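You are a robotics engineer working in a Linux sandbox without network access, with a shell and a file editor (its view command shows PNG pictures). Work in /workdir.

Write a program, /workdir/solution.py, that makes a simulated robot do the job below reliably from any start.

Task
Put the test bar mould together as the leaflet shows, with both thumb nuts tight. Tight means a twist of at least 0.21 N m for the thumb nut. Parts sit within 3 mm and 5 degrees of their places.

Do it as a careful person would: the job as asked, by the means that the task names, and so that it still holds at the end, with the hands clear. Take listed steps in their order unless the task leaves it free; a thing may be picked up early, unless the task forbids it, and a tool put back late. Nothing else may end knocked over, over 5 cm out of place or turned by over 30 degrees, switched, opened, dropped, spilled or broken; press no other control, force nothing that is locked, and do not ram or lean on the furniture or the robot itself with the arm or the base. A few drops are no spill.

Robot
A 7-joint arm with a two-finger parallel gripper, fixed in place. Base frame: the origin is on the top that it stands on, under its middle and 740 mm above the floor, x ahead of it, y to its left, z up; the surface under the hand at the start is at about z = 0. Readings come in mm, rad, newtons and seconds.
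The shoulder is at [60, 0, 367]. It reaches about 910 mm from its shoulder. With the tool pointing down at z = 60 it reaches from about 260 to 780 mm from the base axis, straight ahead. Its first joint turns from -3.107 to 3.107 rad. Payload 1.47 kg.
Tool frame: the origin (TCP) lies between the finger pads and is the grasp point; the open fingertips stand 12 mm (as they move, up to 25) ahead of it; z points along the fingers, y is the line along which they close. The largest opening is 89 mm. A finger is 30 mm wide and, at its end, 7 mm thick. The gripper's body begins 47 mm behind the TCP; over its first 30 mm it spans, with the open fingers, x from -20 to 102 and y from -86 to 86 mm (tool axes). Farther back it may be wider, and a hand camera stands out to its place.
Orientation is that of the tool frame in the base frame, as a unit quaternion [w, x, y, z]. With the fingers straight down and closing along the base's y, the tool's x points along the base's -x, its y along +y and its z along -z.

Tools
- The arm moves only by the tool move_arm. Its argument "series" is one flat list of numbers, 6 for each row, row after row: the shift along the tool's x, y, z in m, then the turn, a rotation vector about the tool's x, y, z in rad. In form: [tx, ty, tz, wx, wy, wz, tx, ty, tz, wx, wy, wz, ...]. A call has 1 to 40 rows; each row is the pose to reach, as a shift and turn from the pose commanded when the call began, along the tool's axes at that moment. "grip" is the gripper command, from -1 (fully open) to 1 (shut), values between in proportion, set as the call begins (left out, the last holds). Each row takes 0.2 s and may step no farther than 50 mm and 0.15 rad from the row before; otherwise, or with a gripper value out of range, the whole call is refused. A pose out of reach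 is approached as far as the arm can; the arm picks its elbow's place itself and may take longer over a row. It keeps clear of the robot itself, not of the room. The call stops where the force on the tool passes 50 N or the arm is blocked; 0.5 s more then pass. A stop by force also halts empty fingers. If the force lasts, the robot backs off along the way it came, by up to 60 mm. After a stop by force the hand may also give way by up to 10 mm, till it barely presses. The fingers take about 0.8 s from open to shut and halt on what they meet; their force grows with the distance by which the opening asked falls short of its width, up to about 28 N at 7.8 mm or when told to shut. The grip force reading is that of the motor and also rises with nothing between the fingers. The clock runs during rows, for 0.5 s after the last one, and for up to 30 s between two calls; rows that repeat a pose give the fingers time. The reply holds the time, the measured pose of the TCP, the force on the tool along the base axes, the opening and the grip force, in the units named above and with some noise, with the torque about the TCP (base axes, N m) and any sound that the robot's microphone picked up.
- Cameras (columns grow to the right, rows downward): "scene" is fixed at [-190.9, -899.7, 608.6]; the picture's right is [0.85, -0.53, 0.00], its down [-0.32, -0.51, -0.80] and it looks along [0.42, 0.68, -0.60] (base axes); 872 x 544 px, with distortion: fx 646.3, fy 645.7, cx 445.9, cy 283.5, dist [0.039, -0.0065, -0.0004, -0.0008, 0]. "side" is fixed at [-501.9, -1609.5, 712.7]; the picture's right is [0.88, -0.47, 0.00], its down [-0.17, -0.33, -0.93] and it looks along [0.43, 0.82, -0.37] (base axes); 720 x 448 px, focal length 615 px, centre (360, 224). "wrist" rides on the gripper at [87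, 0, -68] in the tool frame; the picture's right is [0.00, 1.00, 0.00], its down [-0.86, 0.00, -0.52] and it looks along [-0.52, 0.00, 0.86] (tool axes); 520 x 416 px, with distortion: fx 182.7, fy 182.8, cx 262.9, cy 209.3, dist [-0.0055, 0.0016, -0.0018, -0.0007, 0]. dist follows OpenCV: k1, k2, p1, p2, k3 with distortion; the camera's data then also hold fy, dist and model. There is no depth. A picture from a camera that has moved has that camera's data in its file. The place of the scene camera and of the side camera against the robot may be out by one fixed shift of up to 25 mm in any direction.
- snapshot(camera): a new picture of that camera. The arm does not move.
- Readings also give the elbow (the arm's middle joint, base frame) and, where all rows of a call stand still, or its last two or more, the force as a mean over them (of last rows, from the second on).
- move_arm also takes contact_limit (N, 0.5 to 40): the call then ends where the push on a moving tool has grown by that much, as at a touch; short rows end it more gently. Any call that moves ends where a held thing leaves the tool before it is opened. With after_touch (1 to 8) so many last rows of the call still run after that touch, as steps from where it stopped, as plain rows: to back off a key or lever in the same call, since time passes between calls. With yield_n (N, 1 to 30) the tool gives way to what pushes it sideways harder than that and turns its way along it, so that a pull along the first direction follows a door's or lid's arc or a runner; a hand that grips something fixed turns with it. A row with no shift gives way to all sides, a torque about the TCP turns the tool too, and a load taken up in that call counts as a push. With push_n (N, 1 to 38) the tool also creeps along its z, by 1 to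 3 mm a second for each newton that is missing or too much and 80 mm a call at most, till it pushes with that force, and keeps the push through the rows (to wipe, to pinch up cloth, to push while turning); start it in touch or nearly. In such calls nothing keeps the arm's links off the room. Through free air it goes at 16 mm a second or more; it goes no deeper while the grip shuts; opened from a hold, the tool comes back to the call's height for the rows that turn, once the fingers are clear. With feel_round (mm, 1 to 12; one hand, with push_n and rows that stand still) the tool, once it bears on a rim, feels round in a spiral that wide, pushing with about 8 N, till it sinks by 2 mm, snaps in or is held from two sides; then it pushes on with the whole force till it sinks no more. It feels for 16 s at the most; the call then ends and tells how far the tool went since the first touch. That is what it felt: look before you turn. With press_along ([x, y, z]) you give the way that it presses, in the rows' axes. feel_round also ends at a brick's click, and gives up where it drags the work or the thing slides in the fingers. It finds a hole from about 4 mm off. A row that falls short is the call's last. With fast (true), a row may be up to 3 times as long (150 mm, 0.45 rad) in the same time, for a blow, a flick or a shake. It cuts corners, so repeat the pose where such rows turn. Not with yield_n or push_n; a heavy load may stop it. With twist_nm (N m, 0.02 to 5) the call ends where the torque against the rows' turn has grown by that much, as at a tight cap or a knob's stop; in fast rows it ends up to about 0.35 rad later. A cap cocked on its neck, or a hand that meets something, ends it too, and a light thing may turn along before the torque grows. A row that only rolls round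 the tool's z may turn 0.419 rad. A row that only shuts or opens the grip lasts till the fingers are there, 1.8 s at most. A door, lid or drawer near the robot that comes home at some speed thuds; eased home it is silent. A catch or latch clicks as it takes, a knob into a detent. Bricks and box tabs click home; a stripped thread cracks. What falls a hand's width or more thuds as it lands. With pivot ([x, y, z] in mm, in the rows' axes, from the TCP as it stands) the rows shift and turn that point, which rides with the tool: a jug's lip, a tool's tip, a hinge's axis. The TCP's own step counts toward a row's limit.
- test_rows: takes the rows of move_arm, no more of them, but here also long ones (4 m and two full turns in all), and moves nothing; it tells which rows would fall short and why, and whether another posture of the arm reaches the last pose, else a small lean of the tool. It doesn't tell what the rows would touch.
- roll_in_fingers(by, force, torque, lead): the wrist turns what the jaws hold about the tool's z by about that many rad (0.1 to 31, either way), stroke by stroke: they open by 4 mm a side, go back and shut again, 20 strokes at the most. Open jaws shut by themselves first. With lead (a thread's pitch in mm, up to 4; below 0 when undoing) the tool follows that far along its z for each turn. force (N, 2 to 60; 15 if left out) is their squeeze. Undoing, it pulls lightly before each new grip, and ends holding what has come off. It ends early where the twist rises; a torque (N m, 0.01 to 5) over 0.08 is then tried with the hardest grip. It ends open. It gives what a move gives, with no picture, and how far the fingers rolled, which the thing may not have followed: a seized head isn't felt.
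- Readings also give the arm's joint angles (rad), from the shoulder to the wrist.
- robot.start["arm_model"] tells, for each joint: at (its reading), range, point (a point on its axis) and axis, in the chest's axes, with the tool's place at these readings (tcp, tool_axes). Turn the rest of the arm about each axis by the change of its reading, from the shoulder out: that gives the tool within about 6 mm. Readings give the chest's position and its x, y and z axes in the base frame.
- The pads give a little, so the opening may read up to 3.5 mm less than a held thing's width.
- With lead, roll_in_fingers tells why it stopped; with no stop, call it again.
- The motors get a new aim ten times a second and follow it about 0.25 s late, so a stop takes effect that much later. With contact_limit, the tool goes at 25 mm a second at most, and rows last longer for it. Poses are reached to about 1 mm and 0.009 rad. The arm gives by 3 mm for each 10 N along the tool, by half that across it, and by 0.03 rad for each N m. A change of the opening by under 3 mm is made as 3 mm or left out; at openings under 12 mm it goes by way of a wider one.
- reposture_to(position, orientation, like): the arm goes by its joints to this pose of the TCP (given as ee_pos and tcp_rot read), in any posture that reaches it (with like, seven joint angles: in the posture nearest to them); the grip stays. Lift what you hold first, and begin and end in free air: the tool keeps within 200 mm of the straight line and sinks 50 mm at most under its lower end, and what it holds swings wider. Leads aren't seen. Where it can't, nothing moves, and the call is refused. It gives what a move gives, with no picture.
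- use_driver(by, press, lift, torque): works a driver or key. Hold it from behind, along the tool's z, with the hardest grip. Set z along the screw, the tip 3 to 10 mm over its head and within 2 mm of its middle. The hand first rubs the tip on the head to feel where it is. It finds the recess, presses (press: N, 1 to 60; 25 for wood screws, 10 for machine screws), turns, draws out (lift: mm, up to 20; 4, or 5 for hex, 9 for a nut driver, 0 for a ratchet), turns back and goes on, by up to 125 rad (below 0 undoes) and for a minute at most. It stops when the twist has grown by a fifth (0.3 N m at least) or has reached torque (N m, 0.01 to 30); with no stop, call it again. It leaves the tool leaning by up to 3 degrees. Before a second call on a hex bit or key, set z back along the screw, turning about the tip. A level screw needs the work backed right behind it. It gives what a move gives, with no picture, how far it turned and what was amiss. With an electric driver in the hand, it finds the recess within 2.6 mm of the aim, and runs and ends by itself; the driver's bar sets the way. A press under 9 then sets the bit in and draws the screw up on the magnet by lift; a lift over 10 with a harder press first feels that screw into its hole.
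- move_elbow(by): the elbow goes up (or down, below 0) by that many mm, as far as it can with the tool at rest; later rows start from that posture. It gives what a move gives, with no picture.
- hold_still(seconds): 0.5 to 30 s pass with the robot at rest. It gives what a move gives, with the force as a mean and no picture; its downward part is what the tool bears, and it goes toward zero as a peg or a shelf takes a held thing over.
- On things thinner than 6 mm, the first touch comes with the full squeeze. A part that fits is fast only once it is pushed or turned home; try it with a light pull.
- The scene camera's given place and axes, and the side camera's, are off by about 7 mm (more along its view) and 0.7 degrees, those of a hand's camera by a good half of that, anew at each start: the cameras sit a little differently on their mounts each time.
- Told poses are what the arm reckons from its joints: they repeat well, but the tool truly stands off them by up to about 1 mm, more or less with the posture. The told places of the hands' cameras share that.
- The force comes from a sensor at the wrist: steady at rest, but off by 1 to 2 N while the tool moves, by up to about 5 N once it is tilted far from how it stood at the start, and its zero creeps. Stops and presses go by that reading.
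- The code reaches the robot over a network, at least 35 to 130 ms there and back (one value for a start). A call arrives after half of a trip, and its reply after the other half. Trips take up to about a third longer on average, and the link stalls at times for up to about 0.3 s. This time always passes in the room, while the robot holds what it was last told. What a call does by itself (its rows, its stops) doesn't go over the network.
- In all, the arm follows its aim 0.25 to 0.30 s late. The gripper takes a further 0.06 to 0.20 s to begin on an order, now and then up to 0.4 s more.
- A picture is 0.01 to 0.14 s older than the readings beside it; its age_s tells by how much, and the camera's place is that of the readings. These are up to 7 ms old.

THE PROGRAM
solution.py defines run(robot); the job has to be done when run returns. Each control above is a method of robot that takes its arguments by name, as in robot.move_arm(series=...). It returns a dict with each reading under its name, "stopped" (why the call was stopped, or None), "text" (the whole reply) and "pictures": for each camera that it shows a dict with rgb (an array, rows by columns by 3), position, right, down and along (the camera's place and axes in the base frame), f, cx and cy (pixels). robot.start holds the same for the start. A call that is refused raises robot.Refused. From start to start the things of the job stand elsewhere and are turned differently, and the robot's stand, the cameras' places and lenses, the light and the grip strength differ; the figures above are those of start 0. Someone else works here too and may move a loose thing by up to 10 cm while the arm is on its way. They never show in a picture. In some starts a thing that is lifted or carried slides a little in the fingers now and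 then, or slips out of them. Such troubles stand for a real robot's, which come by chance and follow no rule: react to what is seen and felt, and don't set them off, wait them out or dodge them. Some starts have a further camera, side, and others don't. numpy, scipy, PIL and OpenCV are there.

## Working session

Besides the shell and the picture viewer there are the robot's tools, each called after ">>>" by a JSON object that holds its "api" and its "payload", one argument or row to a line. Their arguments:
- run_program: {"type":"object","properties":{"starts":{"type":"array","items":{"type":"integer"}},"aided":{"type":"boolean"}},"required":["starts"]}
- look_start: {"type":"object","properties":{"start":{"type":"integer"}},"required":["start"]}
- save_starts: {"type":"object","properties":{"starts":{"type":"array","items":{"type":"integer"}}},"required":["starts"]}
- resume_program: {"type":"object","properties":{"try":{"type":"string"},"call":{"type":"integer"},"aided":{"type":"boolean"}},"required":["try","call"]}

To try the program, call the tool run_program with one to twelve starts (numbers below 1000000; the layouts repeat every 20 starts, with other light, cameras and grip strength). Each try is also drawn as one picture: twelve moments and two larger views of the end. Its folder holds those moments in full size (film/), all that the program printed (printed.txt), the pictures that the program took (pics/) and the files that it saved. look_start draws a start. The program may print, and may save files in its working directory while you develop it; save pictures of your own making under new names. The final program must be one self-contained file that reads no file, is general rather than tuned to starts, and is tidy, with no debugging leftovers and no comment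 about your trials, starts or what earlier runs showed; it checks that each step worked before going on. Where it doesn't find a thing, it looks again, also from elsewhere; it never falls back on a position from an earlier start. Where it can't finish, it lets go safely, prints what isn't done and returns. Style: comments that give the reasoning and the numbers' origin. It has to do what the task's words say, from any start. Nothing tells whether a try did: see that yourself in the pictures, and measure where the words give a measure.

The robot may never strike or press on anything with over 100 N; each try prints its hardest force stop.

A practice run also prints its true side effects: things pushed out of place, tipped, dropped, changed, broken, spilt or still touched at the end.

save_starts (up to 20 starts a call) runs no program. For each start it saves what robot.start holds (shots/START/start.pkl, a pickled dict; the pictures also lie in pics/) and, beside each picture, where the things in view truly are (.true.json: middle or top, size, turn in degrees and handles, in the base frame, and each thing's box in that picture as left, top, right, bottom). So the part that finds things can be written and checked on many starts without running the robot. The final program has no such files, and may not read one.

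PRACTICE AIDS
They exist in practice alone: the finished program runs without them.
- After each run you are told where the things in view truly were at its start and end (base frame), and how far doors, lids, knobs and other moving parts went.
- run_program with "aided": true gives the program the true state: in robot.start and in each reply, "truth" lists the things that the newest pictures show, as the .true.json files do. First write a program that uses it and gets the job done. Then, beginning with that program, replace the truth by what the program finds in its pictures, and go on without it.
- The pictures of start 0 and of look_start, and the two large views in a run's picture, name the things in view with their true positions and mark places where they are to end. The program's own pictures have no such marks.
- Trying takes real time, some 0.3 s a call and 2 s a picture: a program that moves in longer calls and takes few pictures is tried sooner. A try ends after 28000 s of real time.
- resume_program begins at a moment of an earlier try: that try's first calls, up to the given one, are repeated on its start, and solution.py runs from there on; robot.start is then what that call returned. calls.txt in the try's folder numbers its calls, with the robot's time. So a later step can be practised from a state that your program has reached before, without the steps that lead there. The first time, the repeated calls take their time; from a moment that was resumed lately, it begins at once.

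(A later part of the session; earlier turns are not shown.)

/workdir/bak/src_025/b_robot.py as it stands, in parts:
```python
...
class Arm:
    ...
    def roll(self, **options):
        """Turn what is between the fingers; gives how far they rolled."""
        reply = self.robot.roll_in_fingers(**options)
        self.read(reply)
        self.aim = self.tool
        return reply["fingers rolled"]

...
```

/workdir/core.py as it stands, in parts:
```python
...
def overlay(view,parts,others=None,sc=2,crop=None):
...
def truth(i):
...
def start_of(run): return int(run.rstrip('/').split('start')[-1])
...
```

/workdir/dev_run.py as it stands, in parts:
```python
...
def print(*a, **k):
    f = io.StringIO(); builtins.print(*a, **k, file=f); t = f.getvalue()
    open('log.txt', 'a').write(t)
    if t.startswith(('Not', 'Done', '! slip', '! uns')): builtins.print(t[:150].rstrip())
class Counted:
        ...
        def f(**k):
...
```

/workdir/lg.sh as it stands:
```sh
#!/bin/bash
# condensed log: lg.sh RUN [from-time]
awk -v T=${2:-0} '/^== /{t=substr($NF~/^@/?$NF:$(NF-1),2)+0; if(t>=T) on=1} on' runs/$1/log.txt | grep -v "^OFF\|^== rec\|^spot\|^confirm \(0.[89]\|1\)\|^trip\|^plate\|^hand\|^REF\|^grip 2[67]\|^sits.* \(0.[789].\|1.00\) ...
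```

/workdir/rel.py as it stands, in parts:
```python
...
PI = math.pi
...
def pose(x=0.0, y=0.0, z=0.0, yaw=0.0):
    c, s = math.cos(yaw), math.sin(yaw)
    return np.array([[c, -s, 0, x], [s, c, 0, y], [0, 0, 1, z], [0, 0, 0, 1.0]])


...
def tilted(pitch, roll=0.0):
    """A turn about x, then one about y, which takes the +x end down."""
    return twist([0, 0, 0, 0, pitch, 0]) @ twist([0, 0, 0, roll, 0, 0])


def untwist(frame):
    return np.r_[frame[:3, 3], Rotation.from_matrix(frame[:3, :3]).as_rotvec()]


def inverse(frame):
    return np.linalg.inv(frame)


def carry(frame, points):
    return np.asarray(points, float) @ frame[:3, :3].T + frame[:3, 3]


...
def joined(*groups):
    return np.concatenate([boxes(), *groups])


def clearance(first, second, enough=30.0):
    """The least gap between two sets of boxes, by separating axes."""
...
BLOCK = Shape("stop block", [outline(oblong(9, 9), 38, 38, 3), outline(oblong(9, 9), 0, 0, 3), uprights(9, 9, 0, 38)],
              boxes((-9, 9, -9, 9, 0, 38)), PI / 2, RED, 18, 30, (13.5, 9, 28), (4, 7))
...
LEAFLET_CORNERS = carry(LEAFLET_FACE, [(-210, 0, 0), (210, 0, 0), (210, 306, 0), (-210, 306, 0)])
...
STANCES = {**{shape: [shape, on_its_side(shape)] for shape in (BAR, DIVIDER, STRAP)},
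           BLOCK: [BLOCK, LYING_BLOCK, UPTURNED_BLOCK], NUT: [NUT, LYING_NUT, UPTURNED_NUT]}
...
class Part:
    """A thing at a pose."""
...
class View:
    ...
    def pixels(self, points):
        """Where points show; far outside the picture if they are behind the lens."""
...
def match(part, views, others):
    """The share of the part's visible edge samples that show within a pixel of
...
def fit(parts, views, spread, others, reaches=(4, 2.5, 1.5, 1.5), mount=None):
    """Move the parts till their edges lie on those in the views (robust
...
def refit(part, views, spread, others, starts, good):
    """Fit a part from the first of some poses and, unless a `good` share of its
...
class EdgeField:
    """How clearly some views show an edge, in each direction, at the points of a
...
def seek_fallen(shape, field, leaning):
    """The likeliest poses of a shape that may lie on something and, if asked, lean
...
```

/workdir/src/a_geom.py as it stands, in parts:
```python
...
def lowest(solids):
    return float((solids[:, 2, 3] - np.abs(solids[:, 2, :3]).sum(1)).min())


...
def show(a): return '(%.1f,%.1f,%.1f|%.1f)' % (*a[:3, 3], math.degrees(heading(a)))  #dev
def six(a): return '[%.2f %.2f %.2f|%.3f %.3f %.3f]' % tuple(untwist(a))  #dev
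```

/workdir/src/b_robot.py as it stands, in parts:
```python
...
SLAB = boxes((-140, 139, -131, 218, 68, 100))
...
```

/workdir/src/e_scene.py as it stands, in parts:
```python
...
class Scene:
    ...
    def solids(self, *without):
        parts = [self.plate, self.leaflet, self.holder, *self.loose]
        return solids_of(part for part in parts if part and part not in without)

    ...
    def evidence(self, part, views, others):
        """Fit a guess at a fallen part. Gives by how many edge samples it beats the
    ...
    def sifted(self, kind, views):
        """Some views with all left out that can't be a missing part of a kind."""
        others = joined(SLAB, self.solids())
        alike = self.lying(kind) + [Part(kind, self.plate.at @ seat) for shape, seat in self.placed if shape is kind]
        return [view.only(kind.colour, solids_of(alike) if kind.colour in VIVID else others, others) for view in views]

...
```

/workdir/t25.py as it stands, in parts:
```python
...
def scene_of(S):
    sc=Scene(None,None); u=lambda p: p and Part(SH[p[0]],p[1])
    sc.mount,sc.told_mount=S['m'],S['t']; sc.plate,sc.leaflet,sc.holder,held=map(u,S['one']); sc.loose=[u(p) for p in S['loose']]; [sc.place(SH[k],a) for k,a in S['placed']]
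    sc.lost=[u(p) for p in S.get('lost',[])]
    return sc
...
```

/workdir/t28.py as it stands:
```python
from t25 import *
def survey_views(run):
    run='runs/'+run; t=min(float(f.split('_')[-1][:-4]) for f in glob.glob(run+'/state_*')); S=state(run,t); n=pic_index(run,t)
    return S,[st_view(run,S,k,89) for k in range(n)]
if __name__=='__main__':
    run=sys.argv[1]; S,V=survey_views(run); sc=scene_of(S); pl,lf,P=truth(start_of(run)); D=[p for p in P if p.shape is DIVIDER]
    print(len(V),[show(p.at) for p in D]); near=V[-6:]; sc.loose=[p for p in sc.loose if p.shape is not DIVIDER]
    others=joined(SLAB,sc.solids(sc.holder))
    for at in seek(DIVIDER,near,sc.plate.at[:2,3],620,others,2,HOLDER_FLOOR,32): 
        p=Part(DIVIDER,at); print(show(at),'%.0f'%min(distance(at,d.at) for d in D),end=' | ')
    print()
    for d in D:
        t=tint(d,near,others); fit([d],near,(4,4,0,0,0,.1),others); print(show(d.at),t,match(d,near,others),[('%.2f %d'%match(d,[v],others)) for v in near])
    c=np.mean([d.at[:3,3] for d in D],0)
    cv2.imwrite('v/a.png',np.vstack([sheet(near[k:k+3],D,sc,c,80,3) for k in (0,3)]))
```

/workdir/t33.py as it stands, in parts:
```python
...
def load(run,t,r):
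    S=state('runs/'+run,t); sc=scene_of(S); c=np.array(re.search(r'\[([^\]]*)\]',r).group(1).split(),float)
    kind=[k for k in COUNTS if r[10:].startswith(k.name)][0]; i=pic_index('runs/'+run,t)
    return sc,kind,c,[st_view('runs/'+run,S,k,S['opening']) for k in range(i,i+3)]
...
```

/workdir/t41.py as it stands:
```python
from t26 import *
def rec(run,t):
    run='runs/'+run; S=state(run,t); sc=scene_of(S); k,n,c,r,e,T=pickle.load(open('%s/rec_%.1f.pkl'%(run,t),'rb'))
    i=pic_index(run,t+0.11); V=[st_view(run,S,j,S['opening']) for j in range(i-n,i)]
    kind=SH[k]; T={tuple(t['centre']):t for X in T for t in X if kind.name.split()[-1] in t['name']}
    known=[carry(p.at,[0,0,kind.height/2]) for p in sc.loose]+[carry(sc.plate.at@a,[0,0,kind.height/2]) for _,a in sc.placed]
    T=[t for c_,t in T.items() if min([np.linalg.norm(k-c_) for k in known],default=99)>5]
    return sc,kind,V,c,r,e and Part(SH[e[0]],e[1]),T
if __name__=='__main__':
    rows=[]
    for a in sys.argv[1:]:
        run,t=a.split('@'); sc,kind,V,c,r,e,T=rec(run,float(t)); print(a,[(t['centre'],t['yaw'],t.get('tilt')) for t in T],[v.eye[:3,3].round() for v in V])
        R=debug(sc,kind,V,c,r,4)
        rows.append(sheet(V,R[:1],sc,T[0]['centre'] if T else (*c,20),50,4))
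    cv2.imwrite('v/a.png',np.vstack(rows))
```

```bash
cd /workdir && W=220 ./lg.sh 049_start74 700 | sed 's/AIM[^|]*|//' | head -48; cat t26.py; python3 t41.py 049_start74@976.6 049_start74@1011.8
```

```text
== setback @720.8 
! dropped stop block [ 315. -197.  108.]
recognise stop block [ 315. -197.] 3 [('40', 'p block', '0.81', '[269.80 -252.93 0.43|0 0 -0.077]')]
  true [([269, -253, 9], -95, 90)] found [ 270. -253.    9.]
plan 2.5 lying stop block (269.8,-252.9,0.0|-4.4) [8.00 0 -26.50|-0 -0 -3.142] (-199.9,209.5,-0.0|0.1) 0
grip 18.5 [ 0.3 -1.2  0.5] [-1.18 -0.24 1.98|0.001 -0.001 -0.001]
plan 0.3 lying stop block (450.0,150.0,-0.0|-90.0) [-11.64 0 -27.63|0 1.000 0] (-190.9,209.5,19.0|-90.8) 0
grip 18.5 [ 0.6 -1.3  0.8] [-0.52 -0.11 0.10|-0.002 -0.001 -0]
recognise stop block [450. 150.] 3 [('71', 'p block', '0.94', '[450.29 149.73 -0.07|-0 -0 1.554]'), ('27', 'p block', '0.78', '[450.23 149.80 -0.11|-0 -0 1.541]')]
  true [([450, 148, 19], 0, 0)] found [450. 150.  19.]
plan 2.7 stop block (302.5,-441.4,-0.0|-67.4) [2.70 0 -58.13|0 -0.500 0] (15.0,-13.0,18.0|0.0) 0
grip 18.5 [ 0.2 -0.7  2.9] [-0.43 -0.38 0.86|0.002 -0.004 0]
 hand [0.09 -0.43 -0.13|0 -0.007 -0] 1.00 33 plate [1.06 0.08 -0.11|0.005 0.002 -0.007] 0.69 300
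 down 0.6 in short 0.6 [ 1.  -1.7  0.2] [0 -0.36 0.65|-0.003 0 -0.003] True
== stop block @920.5 
plan 2.8 stop block (450.3,149.7,0.0|89.1) [2.70 0 -58.13|0 -0.500 0] (-10.0,13.0,18.0|0.0) 0
grip 18.5 [ 0.4 -1.9  0.2] [0.85 -0.08 1.16|0.001 -0.004 -0.005]
inject stop block [0 0] [385.  72.  64.] in plate [-121.  145.]
TA: the part has left the fingers
== setback @939.8 
! dropped stop block [385.  71.  63.]
recognise stop block [385.  71.] 3 []
  true [([387, 52, 21], -28, 38)] found []
glimpse stop block [391.  49.  30.]
recognise stop block [391.  49.] 3 []
  true [([387, 52, 21], -28, 38)] found []
glimpse stop block [398.  52.  30.]
recognise stop block [398.  52.] 3 []
  true [([387, 52, 21], -28, 38)] found []
glimpse stop block [383.  58.  10.]
recognise stop block [383.  58.] 3 []
  true [([387, 52, 21], -28, 38)] found []
glimpse stop block [334. -82.  55.]
recognise stop block [334. -82.] 3 []
  true [([387, 52, 21], -28, 38)] found []
TA: no stop block was found
== setback @1096.0 
recognise stop block [385.  71.] 3 []
  true [([387, 52, 21], -28, 38)] found []
glimpse stop block [391.  57.  30.]
recognise stop block [391.  57.] 3 []
  true [([387, 52, 21], -28, 38)] found []
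glimpse stop block [398.  52.  30.]
recognise stop block [398.  52.] 3 []
  true [([387, 52, 21], -28, 38)] found []
glimpse stop block [383.  58.  10.]
recognise stop block [383.  58.] 3 []
  true [([387, 52, 21], -28, 38)] found []
from t33 import *
def debug(sc,kind,V,c,radius=115,top=6,extra=[]):
    others=joined(SLAB,sc.solids()); out=[]; V=sc.sifted(kind,V)
    field=EdgeField(V,np.array(c[:2],float),radius,kind.radius+25,np.arange(0,100,3.),others,3)
    for shape,at in [(s,at) for s in STANCES[kind] for at in seek_fallen(s,field,True)]+extra:
            p=Part(shape,at); e=sc.evidence(p,V,others)[0]; sh,n=match(p,V,others); solid=joined(TABLE,FOOT,others)
            out.append((n*(sh-.55)+1000*any(at is a for _,a in extra),'%s %s -> %s e%.0f sh%.2f n%d gap%.1f low%.1f ov%.2f'%(shape.name[:14],at[:3,3].round(),six(p.at),e,sh,n,clearance(p.solids,solid),lowest(p.solids),overlap(p.solids,solid)),tint(p,V,others),p))
    out.sort(key=lambda o:-o[0])
    for o in out[:top]: print(o[1],o[2])
    return [o[3] for o in out]
if __name__=='__main__':
    sc,kind,c,V=load('032_start16',98.7,'recognise end bar [261. 162.]')
    debug(sc,kind,V,c,extra=[(BAR,twist([264.38,158.73,15.46,-0.557,0.052,0.169]))])
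    # the divider that stood on end
    run='runs/032_start9'; S=state(run,771.2); sc=scene_of(S); i=pic_index(run,946.5)
    V=[st_view(run,S,k,33) for k in range(i-4,i-1)]; E=SH['divider on end']
    R=debug(sc,DIVIDER,V,(350,-350),extra=[(E,pose(350,-350,0,y)) for y in (0,PI/2)],top=5)
    cv2.imwrite('v/a.png',sheet(V,R[:1],sc,(350,-350,65),110,2))
049_start74@976.6 [([387.0, 52.0, 21.0], -28.0, 38)] [array([393., -50., 187.]), array([390.,  99., 210.]), array([269., -22., 150.])]
upturned stop  [436.  10.  30.] -> [435.42 9.15 29.55|0.000 0.000 1.179] e-inf sh0.52 n33 gap-6.9 low29.6 ov0.03 [-0.324  0.617 -0.668]
stop block [436.  10.  30.] -> [435.24 9.23 29.67|0.000 -0.000 1.179] e-inf sh0.51 n33 gap-7.2 low29.7 ov0.03 [-0.324  0.616 -0.672]
stop block [436.  10.  27.] -> [434.43 9.77 29.36|-0.000 -0.000 0.010] e-inf sh0.49 n43 gap-6.4 low29.4 ov0.04 [-0.341  0.586 -0.668]
upturned stop  [436.  10.  27.] -> [434.48 10.20 29.17|-0.000 -0.000 0.011] e-inf sh0.45 n40 gap-6.3 low29.2 ov0.04 [-0.322  0.57  -0.672]
049_start74@1011.8 [([387.0, 52.0, 21.0], -28.0, 38)] [array([328., -70., 151.]), array([421.,  96., 209.]), array([276., 121., 251.])]
stop block [437.  10.  27.] -> [437.70 8.10 26.27|-0.000 0.000 0.267] e-inf sh0.64 n20 gap-3.4 low26.3 ov0.00 [nan nan nan]
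upturned stop  [437.  10.  27.] -> [437.68 8.20 26.12|-0.000 0.000 0.273] e-inf sh0.61 n18 gap-3.4 low26.1 ov0.00 [nan nan nan]
stop block [437.  10.  30.] -> [436.63 11.97 27.78|-0.000 -0.000 1.236] e-inf sh0.49 n38 gap-4.9 low27.8 ov0.02 [nan nan nan]
upturned stop  [437.  10.  30.] -> [436.36 12.12 27.88|-0.000 -0.000 1.264] e-inf sh0.48 n39 gap-5.0 low27.9 ov0.02 [nan nan nan]
```

View /workdir/v/a.png

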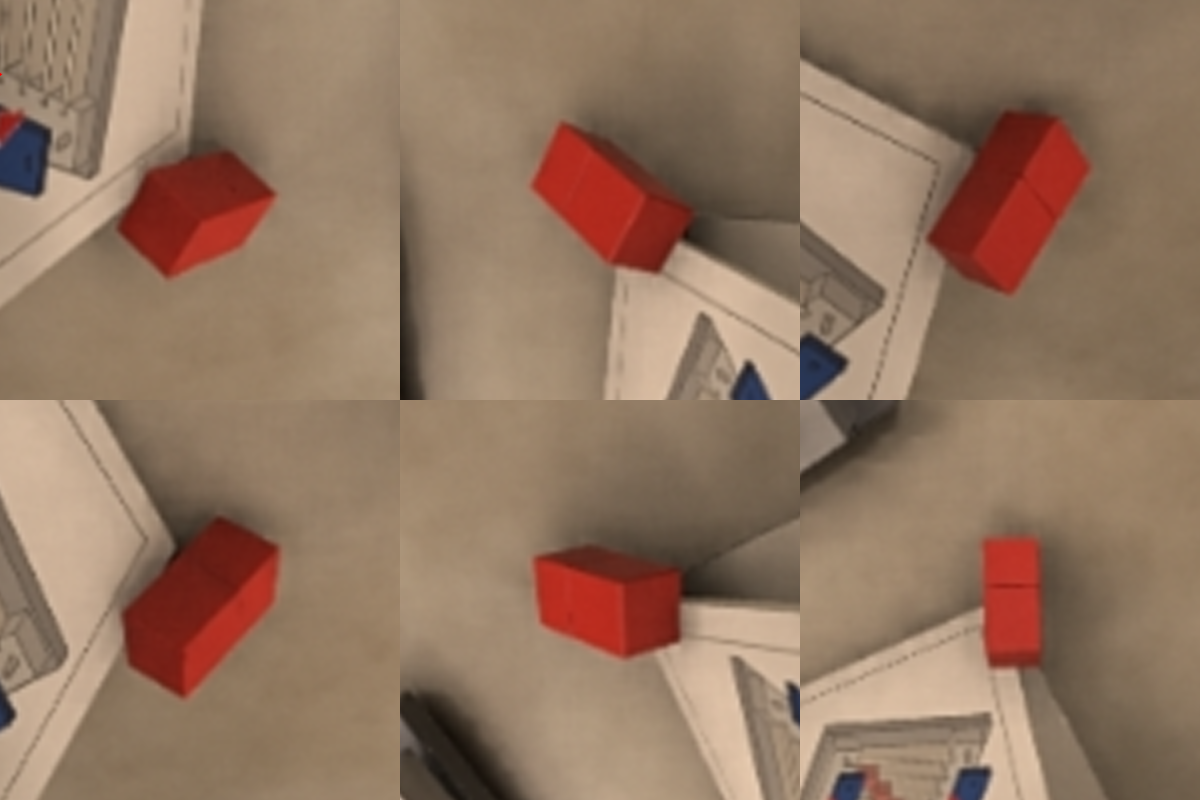

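```bash
cd /workdir && sed -n 55,112p src/d_see.py; cat t33.py
```

```text
    def only(self, colour, known, solids):
        """This view for finding something new of a colour, among some solids: without the edges
        that have nothing like it beside them, or that lie within 2 px of those of known boxes."""
        view, points = copy.copy(self), np.array([carry(box, CUBE_EDGES) for box in known]).reshape(-1, 3)
        pixels = self.pixels(points).round().astype(int)
        shown = ((pixels >= 0) & (pixels < self.clear.shape[::-1])).all(1)
        shown[shown] = ~hidden(self.eye[:3, 3], points[shown], solids)
        view.fresh = self.fresh.copy()
        view.fresh[pixels[shown, 1], pixels[shown, 0]] = 0
        view.fresh = cv2.erode(view.fresh, cv2.getStructuringElement(cv2.MORPH_CROSS, (3, 3)), iterations=2)
        logs = np.log(cv2.GaussianBlur(self.rgb.astype(np.float32), (0, 0), 1) + 4)
        tints, (low, high) = logs[..., ::2] - logs[..., 1:2], np.transpose(colour[:2])
        tints -= np.median(tints[self.clear > 0], 0)
        # Single pixels stray 0.1 farther than the medians that the ranges are for.
        like = ((tints > low - 0.1) & (tints < high + 0.1)).all(2).astype(np.uint8)
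        if colour in VIVID:
            (hue, spread, least), (red, blue) = VIVID[colour], tints.transpose(2, 0, 1)
            like = ((np.abs(np.arctan2(blue, red) - hue) < spread) & (np.hypot(red, blue) > least)).astype(np.uint8)
            view.patches = like & self.clear & ~self.silhouette(known, 3)
        view.tensor = self.tensor * cv2.dilate(like, np.ones((7, 7)))[..., None]
        return view

    def pixels(self, points):
        """Where points show; far outside the picture if they are behind the lens."""
        local = carry(inverse(self.eye), points)
        flat = np.clip(local[..., :2] / np.maximum(local[..., 2:], 1e-3), -2.5, 2.5)
        x, y = flat[..., 0], flat[..., 1]
        k1, k2, p1, p2, k3 = self.lens
        r = np.minimum(x * x + y * y, 4)
        gain = 1 + r * (k1 + r * (k2 + r * k3))
        bent = np.stack([x * gain + 2 * p1 * x * y + p2 * (r + 2 * x * x),
                         y * gain + 2 * p2 * x * y + p1 * (r + 2 * y * y)], -1)
        return np.where(local[..., 2:] > 5, bent * self.focal + self.centre, -1e4)

    def sample(self, image, pixels):
        pixels = pixels.astype(np.float32)
        return cv2.remap(image, pixels[..., 0], pixels[..., 1], cv2.INTER_LINEAR)

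    def edge_maps(self, grid, others):
        """For a level grid of points: which of them the view sees, and how clearly
        (0 to 1) an edge runs through each in each of the 12 directions."""
        pixels = self.pixels(grid)
        seen = self.sample(self.clear & self.fresh, pixels) > 0
        xx, xy, yy = self.sample(self.tensor, pixels).transpose(2, 0, 1)
        per_y, per_x = np.gradient(pixels.astype(np.float32), axis=(0, 1))
        # Towards the horizon, many points crowd into one pixel and tell nothing.
        seen &= np.abs(per_x[..., 0] * per_y[..., 1] - per_x[..., 1] * per_y[..., 0]) > 0.1
        seen[seen] = ~hidden(self.eye[:3, 3], grid[seen], others)
        maps = []
        for direction in np.arange(12) * PI / 12:
            u, v = (math.cos(direction) * per_x + math.sin(direction) * per_y).transpose(2, 0, 1)
            along = np.abs(u * u * xx + 2 * u * v * xy + v * v * yy) / (u * u + v * v + 1e-9)
            strength = np.maximum(0, np.sqrt(np.abs(xx + yy - along)) - 1.5 * np.sqrt(along) - 0.008)
            maps.append(cv2.dilate(strength / (strength + 0.03), np.ones((2, 2))))
        return seen, np.array(maps, np.float32) * seen

    def edges(self, part, reach, others):
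from t25 import *
import re
def events(run):
    """(time of last state, centre, kind, index of the first picture) of each recognise call after a drop"""
    L=open('runs/%s/log.txt'%run).read().split('\n'); out=[]
    for i,l in enumerate(L):
        if l.startswith('== setback'):
            t=float(l.split('@')[1].split()[0]); nx=[x for x in L[i+1:i+14] if x.startswith(('recognise','==','plan','! dropped'))]
            r=[x for x in nx[:2] if x.startswith('recognise')]
            if r and not nx[0].startswith(('plan','==')): out.append((t,nx[0].startswith('! dropped'),r[0]))
    return out
def load(run,t,r):
    S=state('runs/'+run,t); sc=scene_of(S); c=np.array(re.search(r'\[([^\]]*)\]',r).group(1).split(),float)
    kind=[k for k in COUNTS if r[10:].startswith(k.name)][0]; i=pic_index('runs/'+run,t)
    return sc,kind,c,[st_view('runs/'+run,S,k,S['opening']) for k in range(i,i+3)]
if __name__=='__main__':
    rows=[]
    for run in sys.argv[1:]:
        for t,dropped,r in events(run):
            if not dropped: continue
            sc,kind,c,V=load(run,t,r); t0=time.time(); print(run,t,'was',r[r.index('[(') if '[(' in r else -2:][:70])
            R=sc.recognise(kind,V,c,115,Part(kind,pose(*c,85)))
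            if kind is DIVIDER: rows.append(sheet(V,R[:1],sc,R[0].at[:3,3] if R else (*c,20),80,2))
    if len(rows)%2: rows.append(rows[0]*0)
    cv2.imwrite('v/%s.png'%sys.argv[1][4:],np.vstack([np.hstack(rows[k:k+2]) for k in range(0,len(rows),2)]))
```

```bash
cd /workdir && cat > t55.py <<'E'
from t41 import *
from scipy.spatial.transform import Rotation as Ro
for t in (949.8,976.6,1011.8,1055.4):
    sc,kind,V,c,r,e,T=rec('049_start74',t)
    others=joined(SLAB,sc.solids()); V=sc.sifted(kind,V)
    field=EdgeField(V,np.array(c[:2],float),r,kind.radius+25,np.arange(0,100,3.),others,3)
    print(t,r,show(sc.leaflet.at))
    for s in STANCES[kind]:
        length,width,height=s.size
        G=seek_fallen(s,field,True)
        print(' ',s.name,[tuple(carry(a,[0,0,s.height/2]).round().astype(int).tolist()) for a in G[-10:]])
    # true pose
    best=[]
    for az in np.arange(0,2*PI,0.3):
        at=pose(387,52,21,az)@tilted(0.66)@pose(z=-19); p=Part(BLOCK,at); ev=sc.evidence(p,V,others); best.append((ev[0],ev[1],match(p,V,others),six(p.at),clearance(p.solids,others)))
    print(max(best,key=lambda b:b[0]))
E
python3 t55.py
```

```text
949.8 115 (374.8,-171.8,0.0|-94.6)
  stop block [(386, 55, 22), (386, 55, 23), (392, 53, 21), (394, 56, 21), (392, 54, 21), (388, 55, 20), (392, 50, 20), (390, 49, 23), (260, -49, 41), (401, 45, 20)]
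  lying stop block [(388, 53, 20), (389, 54, 20), (389, 54, 20), (388, 53, 20), (389, 50, 31), (392, 49, 30), (391, 56, 20), (385, 54, 20), (392, 48, 30), (395, 57, 33)]
  upturned stop block [(386, 55, 22), (386, 55, 23), (392, 53, 21), (394, 56, 21), (392, 54, 21), (388, 55, 20), (392, 50, 20), (390, 49, 23), (260, -49, 41), (401, 45, 20)]
(np.float64(-66.70054703099082), np.True_, (np.float64(0.37976548165986035), np.int64(198)), '[387.40 53.00 0.66|0.000 -0.000 -0.372]', 3.8863101816252765)
976.6 60.70087712549569 (374.8,-171.8,0.0|-94.6)
  stop block [(390, 61, 23), (386, 57, 23), (385, 54, 23), (391, 52, 21), (390, 54, 21), (396, 58, 20), (389, 51, 22), (393, 47, 23), (391, 55, 21), (392, 48, 20)]
  lying stop block [(391, 55, 20), (389, 56, 20), (389, 56, 20), (392, 54, 22), (390, 54, 22), (396, 56, 18), (388, 49, 33), (397, 54, 18), (390, 57, 25), (400, 56, 20)]
  upturned stop block [(390, 61, 23), (386, 57, 23), (385, 54, 23), (391, 52, 21), (390, 54, 21), (396, 58, 20), (389, 51, 22), (393, 47, 23), (391, 55, 21), (392, 48, 20)]
(np.float64(-85.21258685969504), np.True_, (np.float64(0.31954963800265707), np.int64(197)), '[387.73 54.13 -0.43|-0.000 -0.000 -2.107]', 4.197436824044701)
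1011.8 60.70087712549569 (374.8,-171.8,0.0|-94.6)
  stop block [(387, 57, 22), (387, 57, 23), (389, 57, 20), (391, 52, 21), (391, 54, 21), (395, 58, 21), (387, 50, 26), (397, 58, 20), (405, 75, 20), (384, 51, 24)]
  lying stop block [(392, 55, 20), (390, 56, 20), (390, 56, 20), (392, 55, 20), (390, 63, 20), (389, 61, 20), (388, 55, 20), (392, 58, 22), (389, 62, 20), (391, 49, 25)]
  upturned stop block [(387, 57, 22), (387, 57, 23), (389, 57, 20), (391, 52, 21), (391, 54, 21), (395, 58, 21), (387, 50, 26), (397, 58, 20), (405, 75, 20), (384, 51, 24)]
(np.float64(-55.011663940429685), np.True_, (np.float64(0.4420269320470206), np.int64(161)), '[387.68 54.56 -0.76|-0.000 0.000 -0.549]', 4.57308720520669)
1055.4 60.70087712549569 (374.8,-171.8,0.0|-94.6)
  stop block [(388, 54, 22), (388, 54, 23), (387, 57, 23), (394, 55, 21), (393, 54, 21), (394, 58, 21), (386, 50, 26), (399, 58, 20), (410, 72, 20), (406, 76, 20)]
  lying stop block [(391, 55, 20), (392, 55, 20), (389, 56, 20), (395, 52, 22), (391, 55, 20), (392, 61, 20), (393, 60, 24), (395, 60, 25), (393, 46, 22), (395, 44, 22)]
  upturned stop block [(388, 54, 22), (388, 54, 23), (387, 57, 23), (394, 55, 21), (393, 54, 21), (394, 58, 21), (386, 50, 26), (399, 58, 20), (410, 72, 20), (406, 76, 20)]
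(np.float64(-44.24872474031076), np.True_, (np.float64(0.49151890573937906), np.int64(153)), '[387.40 54.31 0.54|-0.000 0.000 -0.522]', 4.412790676768992)
```

```bash
cd /workdir && sed -n 95,175p src/a_geom.py; cat > t55.py <<'E'
from t41 import *
print(show(truth(74)[1].at))
for t in (949.8,976.6,1011.8,1055.4):
    sc,kind,V,c,r,e,T=rec('049_start74',t); V0=V
    others=joined(SLAB,sc.solids()); V=sc.sifted(kind,V)
    best=[]
    for az in np.arange(0,2*PI,0.3):
        at=pose(387,52,21,az)@tilted(0.66)@pose(z=-19); p=Part(BLOCK,at); fit([p],V,(4,4,4,.2,.2,.3),others); best.append((match(p,V,others),six(p.at),clearance(p.solids,others),lowest(p.solids),p))
    b=max(best,key=lambda b:b[0]); print(b[:4])
ims=[]
for v in V0:
    u=v.pixels(np.array([[387,52,21.]]))[0].astype(int)
    ims.append(overlay(v,[b[4],sc.leaflet],sc=4,crop=(u[0]-50,u[1]-50,u[0]+50,u[1]+50)))
cv2.imwrite('v/a.png',np.hstack(ims))
E
python3 t55.py
```

```text
def pointing_down(x, y, z, yaw, pitch=0.0):
    """Tool pose with the camera towards yaw; pitch above 0 raises the camera
    and swings the fingertips to its side."""
    return pose(x, y, z, yaw) @ np.diag([1.0, -1, -1, 1]) @ tilted(pitch)


def boxes(*spans):
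    """Boxes (x0, x1, y0, y1, z0, z1) as matrices that map the cube [-1, 1]^3
    onto them, so that `frame @ boxes` moves them."""
    spans = np.array(spans, float).reshape(-1, 3, 2)
    out = np.tile(np.eye(4), (len(spans), 1, 1))
    out[:, range(3), range(3)] = np.abs(spans[..., 1] - spans[..., 0]) / 2
    out[:, :3, 3] = spans.mean(2)
    return out


def joined(*groups):
    return np.concatenate([boxes(), *groups])


def clearance(first, second, enough=30.0):
    """The least gap between two sets of boxes, by separating axes."""
    offset = first[:, None, :3, 3] - second[None, :, :3, 3]
    size_a, size_b = (np.linalg.norm(g[:, :3, :3], axis=(1, 2)) for g in (first, second))
    i, j = np.nonzero(np.linalg.norm(offset, axis=2) < size_a[:, None] + size_b + enough)
    if not len(i):
        return enough
    a, b = first[i, :3, :3].transpose(0, 2, 1), second[j, :3, :3].transpose(0, 2, 1)
    axes = np.concatenate([a, b, np.cross(a[:, :, None], b[:, None]).reshape(-1, 9, 3) + 1e-9], 1)
    axes /= np.linalg.norm(axes, axis=2, keepdims=True)
    reach = np.abs(axes @ np.concatenate([a, b], 1).transpose(0, 2, 1)).sum(2)
    gaps = np.abs(axes @ offset[i, j][..., None])[..., 0] - reach
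    return min(enough, float(gaps.max(1).min()))


def distances(points, solids):
    """How far each of an array of points is from the nearest of some boxes."""
    sizes = np.linalg.norm(solids[:, :3, :3], axis=1)
    local = np.einsum('bij,...bi->...bj', solids[:, :3, :3], points[..., None, :] - solids[:, :3, 3]) / sizes
    return np.linalg.norm(np.maximum(0, np.abs(local) - sizes), axis=-1).min(-1)


def hidden(eye, points, solids, spare=1.5):
    """Which points lie behind a box; the last `spare` mm of a sight line are
    left out, so that a box does not hide its own visible edges."""
    if not len(solids) or not len(points):
        return np.zeros(len(points), bool)
    if len(points) > 2000:  # in pieces, to spare memory
        return np.concatenate([hidden(eye, points[k:k + 2000], solids, spare) for k in range(0, len(points), 2000)])
    to_cube = np.linalg.inv(solids)
    sight = points - eye
    start = (to_cube[:, :3, :3] @ eye + to_cube[:, :3, 3])[..., None]
    way = to_cube[:, :3, :3] @ sight.T + 1e-12
    low, high = (-0.995 - start) / way, (0.995 - start) / way
    enter, leave = np.minimum(low, high).max(1), np.maximum(low, high).min(1)
    return ((enter < leave) & (leave > 0) & (enter < 1 - spare / np.linalg.norm(sight, axis=1))).any(0)


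def lowest(solids):
    return float((solids[:, 2, 3] - np.abs(solids[:, 2, :3]).sum(1)).min())


def highest(solids):
    return float((solids[:, 2, 3] + np.abs(solids[:, 2, :3]).sum(1)).max(initial=0))


def overlap(solids, others):
    """The share of the first of some boxes that lies inside other boxes."""
    points = carry(solids[0], list(itertools.product(np.linspace(-0.9, 0.9, 10), *[np.linspace(-0.8, 0.8, 5)] * 2)))
    return np.any([np.abs(carry(inverse(box), points)).max(1) < 1 for box in others], 0).mean()


def at_height(tool, carried, height):
    """The tool pose moved up or down till the lowest thing it carries is at a height."""
    return shifted(tool, z=height - lowest(tool @ carried))


def show(a): return '(%.1f,%.1f,%.1f|%.1f)' % (*a[:3, 3], math.degrees(heading(a)))  #dev
def six(a): return '[%.2f %.2f %.2f|%.3f %.3f %.3f]' % tuple(untwist(a))  #dev
(374.7,-165.3,0.0|-94.0)
((np.float64(0.9191919191919192), np.int64(198)), '[377.70 59.17 5.69|0.174 0.655 -0.458]', 6.789003356228221, -0.02925490707825773)
((np.float64(0.8737373737373737), np.int64(198)), '[377.68 59.22 5.25|0.158 0.658 -0.469]', 6.729295765210409, -0.39316081745549525)
((np.float64(0.9520743948514344), np.int64(183)), '[377.72 59.05 5.51|0.160 0.662 -0.481]', 6.679736066605855, -0.18622939631281454)
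((np.float64(0.9277607235100751), np.int64(183)), '[378.13 58.84 5.33|0.159 0.658 -0.464]', 6.22846242399271, -0.2866990547464283)
```

View /workdir/v/a.png

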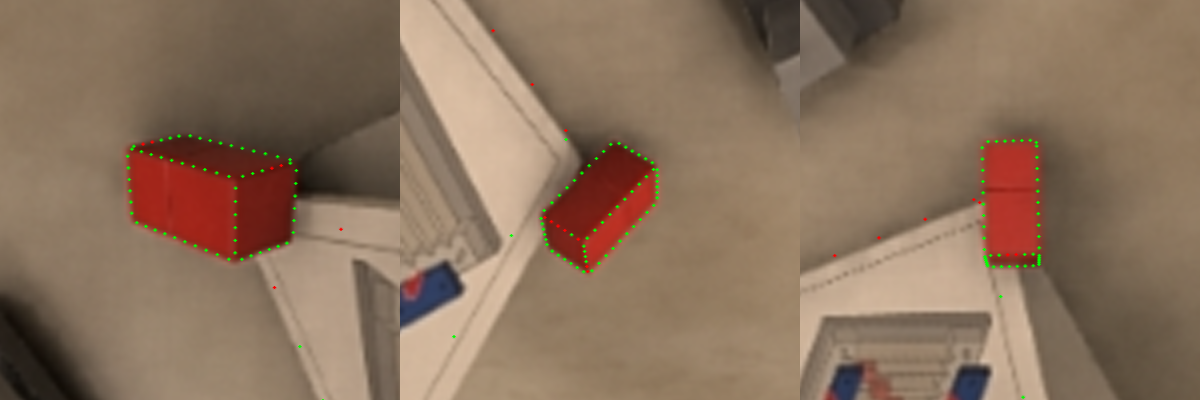

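```bash
cd /workdir && cat t32.py; cat > t56.py <<'E'
from core import *
for run in sorted(glob.glob('runs/04[5-9]*')):
    fs=sorted(glob.glob(run+'/state_*.pkl'),key=lambda f:float(f.split('_')[-1][:-4]))
    if not fs: continue
    S=pickle.load(open(fs[0],'rb')); L=truth(start_of(run))[1]
    if L and S['one'][1]: print(run,fs[0].split('_')[-1][:-4],six(inverse(L.at)@S['one'][1][1]))
E
python3 t56.py
```

```text
from t28 import *
def replay(run):
    S,V=survey_views(run); sc=scene_of(S); pl,lf,P=truth(start_of(run)); sc.loose=[]; sc.holder=None
    far,near=V[:-6],V[-6:]; sc.mount=np.eye(4)
    sc.mount=mount_by_fingers([(setattr(v,'eye',v.told),v)[1] for v in V[:3]])
    for v in V: v.eye=v.told@sc.mount
    sc.calibrate(far); sc.take_stock(far,near)
    err=[(p.shape.name[:3],min([np.linalg.norm((p.at-q.at)[:2,3]) for q in P if q.shape is p.shape],default=-1)) for p in sc.loose]
    L={}
    for p in sc.loose+[sc.plate]:
        if p.shape in (DIVIDER,BAR,PLATE): L.setdefault(p.shape.name,[]).append(tint(p,near,joined(SLAB,sc.solids(p,sc.holder))))
    return '%s miss %s err %s %s'%(run,[sc.missing(s) for s in COUNTS],[(n,round(e)) for n,e in err if e>3.2],{k[:3]:(np.nanmin(v,0).round(2).tolist(),np.nanmax(v,0).round(2).tolist()) for k,v in L.items() if k=='divider'})
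if __name__=='__main__':
    import io,contextlib
    for run in sys.argv[1:]:
        f=io.StringIO()
        with contextlib.redirect_stdout(f): r=replay(run)
        print(r,'|'.join(l[5:9]+l[l.index(' 0.')-2:][:23] for l in f.getvalue().split('\n') if l.startswith('spot') and ' 0.' in l))
runs/046_start39 1048.3 [1.62 2.15 -0.00|-0.000 0.000 0.009]
runs/048_start51 58.0 [0.63 0.15 -0.00|0.000 0.000 0.002]
runs/048_start56 55.8 [-11.82 3.16 0.00|-0.000 -0.000 -0.003]
runs/048_start59 52.5 [-3.40 1.74 -0.00|-0.000 -0.000 0.022]
runs/049_start61 55.1 [-2.49 1.84 0.00|-0.000 0.000 0.003]
runs/049_start62 54.8 [1.09 2.67 -0.00|0.000 0.000 -0.007]
runs/049_start64 53.6 [0.99 3.85 0.00|0.000 0.000 -0.001]
runs/049_start67 106.9 [9.20 1.85 0.00|-0.000 -0.000 0.007]
runs/049_start70 47.8 [-0.39 -0.01 0.00|0.000 -0.000 0.000]
runs/049_start74 102.1 [6.52 0.54 0.00|-0.000 -0.000 -0.011]
runs/049_start77 59.1 [1.13 1.87 0.00|0.000 0.000 -0.001]
```

```bash
cd /workdir && cat t28.py | head -20; cat > t57.py <<'E'
from t28 import *
import io,contextlib
ims=[]
for run in sorted(glob.glob('runs/04[0-9]*')):
    fs=sorted(glob.glob(run+'/state_*.pkl'),key=lambda f:float(f.split('_')[-1][:-4]))
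    L=truth(start_of(run))[1]
    if not fs or not L or float(fs[0].split('_')[-1][:-4])>200: continue
    try: S,V=survey_views(run)
    except Exception as e: print(run,e); continue
    sc=scene_of(S); others=joined(SLAB,sc.solids(sc.leaflet)); at=sc.leaflet.at
    e0=untwist(inverse(L.at)@at); m0=match(sc.leaflet,V,others)
    refit(sc.leaflet,V,(4,4,0,0,0,0.03),others,[at@pose(x) for x in (0,-5,5,-10,10,-15,15)],1)
    e1=untwist(inverse(L.at)@sc.leaflet.at)
    print(run,len(V),e0[[0,1,5]].round(2),'%.2f %d'%m0,'->',e1[[0,1,5]].round(2),'%.2f %d'%match(sc.leaflet,V,others),'true %.2f'%match(L,V,others)[0])
E
python3 t57.py
```

```text
from t25 import *
def survey_views(run):
    run='runs/'+run; t=min(float(f.split('_')[-1][:-4]) for f in glob.glob(run+'/state_*')); S=state(run,t); n=pic_index(run,t)
    return S,[st_view(run,S,k,89) for k in range(n)]
if __name__=='__main__':
    run=sys.argv[1]; S,V=survey_views(run); sc=scene_of(S); pl,lf,P=truth(start_of(run)); D=[p for p in P if p.shape is DIVIDER]
    print(len(V),[show(p.at) for p in D]); near=V[-6:]; sc.loose=[p for p in sc.loose if p.shape is not DIVIDER]
    others=joined(SLAB,sc.solids(sc.holder))
    for at in seek(DIVIDER,near,sc.plate.at[:2,3],620,others,2,HOLDER_FLOOR,32): 
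        p=Part(DIVIDER,at); print(show(at),'%.0f'%min(distance(at,d.at) for d in D),end=' | ')
    print()
    for d in D:
        t=tint(d,near,others); fit([d],near,(4,4,0,0,0,.1),others); print(show(d.at),t,match(d,near,others),[('%.2f %d'%match(d,[v],others)) for v in near])
    c=np.mean([d.at[:3,3] for d in D],0)
    cv2.imwrite('v/a.png',np.vstack([sheet(near[k:k+3],D,sc,c,80,3) for k in (0,3)]))
runs/048_start51 min() iterable argument is empty
runs/048_start56 min() iterable argument is empty
runs/048_start59 min() iterable argument is empty
runs/049_start61 min() iterable argument is empty
runs/049_start62 min() iterable argument is empty
runs/049_start64 min() iterable argument is empty
runs/049_start67 min() iterable argument is empty
runs/049_start70 min() iterable argument is empty
runs/049_start74 min() iterable argument is empty
runs/049_start77 min() iterable argument is empty
```

```bash
cd /workdir && ls runs | tr '\n' ' '; df -h /workdir | tail -1; sed -i 's/survey_views(run)/survey_views(run[5:])/; s/if not fs or not L or/if not fs or/; s/others=joined(SLAB,sc.solids(sc.leaflet)); at=sc.leaflet.at/others=joined(SLAB,sc.solids(sc.leaflet)); at=sc.leaflet.at; L=L or Part(LEAFLET,at)/' t57.py; python3 t57.py
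```

```text
002_start7 003_start7 004_start7 005_start7 006_start7 007_start0 007_start19 007_start5 008_start0 008_start1 008_start10 008_start11 008_start2 008_start3 008_start4 008_start5 008_start6 008_start7 008_start8 008_start9 009_start0 010_start0 011_start0 012_start0 012_start7 013_start0 013_start7 014_start0 014_start7 015_start7 016_start0 016_start7 017_start7 018_start7 019_start0 019_start13 019_start7 019_start8 020_start7 021_start13 022_start0 023_start17 023_start5 023_start7 023_start8 024_start8 025_start14 025_start4 025_start5 025_start7 026_start5 027_start1 027_start14 027_start4 027_start7 028_start0 028_start1 028_start10 028_start11 028_start13 028_start14 028_start17 028_start2 028_start3 028_start8 029_start14 030_start14 031_start1 031_start10 031_start14 031_start17 031_start2 031_start6 032_start12 032_start15 032_start16 032_start9 033_start16 034_start29 034_start32 034_start35 034_start36 035_start36 036_start36 037_start36 038_start25 038_start29 038_start38 038_start39 039_start38 040_start38 041_start38 042_start38 043_start38 044_start38 045_start38 046_start39 047_start25 048_start40 048_start43 048_start45 048_start48 048_start49 048_start51 048_start52 048_start53 048_start55 048_start56 048_start58 048_start59 049_start61 049_start62 049_start64 049_start66 049_start67 049_start70 049_start74 049_start77 /dev/vda        252G  5.0G   77G   7% /
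runs/048_start40 11 [ 0. -0.  0.] 0.64 146 -> [ 2.11  0.96 -0.  ] 0.80 146 true 0.64
runs/048_start43 11 [ 0.  0. -0.] 0.76 198 -> [-1.27 -0.56 -0.  ] 0.83 198 true 0.76
runs/048_start45 11 [-0.  0. -0.] 0.69 194 -> [-0.02  0.96 -0.01] 0.72 195 true 0.69
runs/048_start48 11 [0. 0. 0.] 0.38 208 -> [-0.69 -3.1  -0.  ] 0.52 210 true 0.38
runs/048_start49 11 [ 0. -0. -0.] 0.42 159 -> [4.73 0.15 0.  ] 0.50 158 true 0.42
runs/048_start51 11 [0.63 0.15 0.  ] 0.65 217 -> [-0.27 -0.31 -0.  ] 0.68 217 true 0.67
runs/048_start52 11 [-0.  0. -0.] 0.75 190 -> [-0.04 -0.2   0.01] 0.81 190 true 0.75
runs/048_start53 11 [ 0. -0. -0.] 0.53 259 -> [ 0.64 -0.67  0.01] 0.57 260 true 0.53
runs/048_start55 10 [0. 0. 0.] 0.78 219 -> [-0.31 -0.12  0.  ] 0.79 219 true 0.78
runs/048_start56 11 [-11.82   3.16  -0.  ] 0.57 209 -> [-10.31   2.48  -0.  ] 0.59 209 true 0.49
runs/048_start58 11 [0. 0. 0.] 0.59 130 -> [ 3.12 -0.69 -0.01] 0.75 131 true 0.59
runs/048_start59 11 [-3.4   1.74  0.02] 0.44 210 -> [-3.68  4.23  0.01] 0.68 211 true 0.38
runs/049_start61 11 [-2.49  1.84  0.  ] 0.56 221 -> [-1.07  0.99  0.  ] 0.55 221 true 0.49
runs/049_start62 11 [ 1.09  2.67 -0.01] 0.60 163 -> [ 0.65  1.21 -0.  ] 0.65 166 true 0.53
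runs/049_start64 10 [ 0.99  3.85 -0.  ] 0.74 209 -> [0.94 3.45 0.  ] 0.71 209 true 0.28
runs/049_start66 10 [ 0.  0. -0.] 0.51 241 -> [-0.27 -0.9   0.  ] 0.52 242 true 0.51
runs/049_start67 17 [9.2  1.85 0.01] 0.50 337 -> [7.46 0.96 0.01] 0.50 337 true 0.44
runs/049_start70 11 [-0.39 -0.01  0.  ] 0.59 306 -> [1.26 0.66 0.01] 0.60 305 true 0.57
runs/049_start74 17 [ 6.52  0.54 -0.01] 0.44 420 -> [-3.06  0.46  0.  ] 0.54 424 true 0.44
runs/049_start77 11 [ 1.13  1.87 -0.  ] 0.65 244 -> [ 0.8   1.67 -0.  ] 0.67 245 true 0.51
```

```bash
cd /workdir && cat > t58.py <<'E'
from t28 import *
run=sys.argv[1]; S,V=survey_views(run); sc=scene_of(S); L=truth(start_of(run))[1]; print(show(L.at),show(sc.leaflet.at))
print([t for c in ['scene','wrist','side'] for t in json.load(open(f'/workdir/shots/{start_of(run)%20}/pics/000_{c}.true.json'))['things'] if t['name']=='leaflet'][0])
others=joined(SLAB,sc.solids(sc.leaflet))
V=sorted(V,key=lambda v:-match(sc.leaflet,[v],others)[1])[:4]
ims=[]
for v in V:
    im=overlay(v,[sc.leaflet],others,sc=2)
    c=v.pixels(carry(L.at,np.vstack([np.linspace(a,b,30) for a,b in zip(LEAFLET_CORNERS,np.roll(LEAFLET_CORNERS,1,0))])))
    for u in c: cv2.circle(im,tuple(((u+.5)*2-.5).round().astype(int).tolist()),1,(255,255,0),-1)
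    ims.append(im[:600])
cv2.imwrite('v/a.png',np.vstack([np.hstack(ims[:2]),np.hstack(ims[2:])]))
E
python3 t58.py 048_start56
```

```text
(475.4,-56.6,0.0|-98.0) (480.2,-45.3,0.0|-98.2)
{'name': 'leaflet', 'centre': [571.0, -70.0, 133.0], 'size': [420.0, 193.0, 265.0], 'yaw': -98.0, 'tilt': 0, 'foot_top_z': [0.0, 265.0], 'box': [550, 265, 807, 571]}
```

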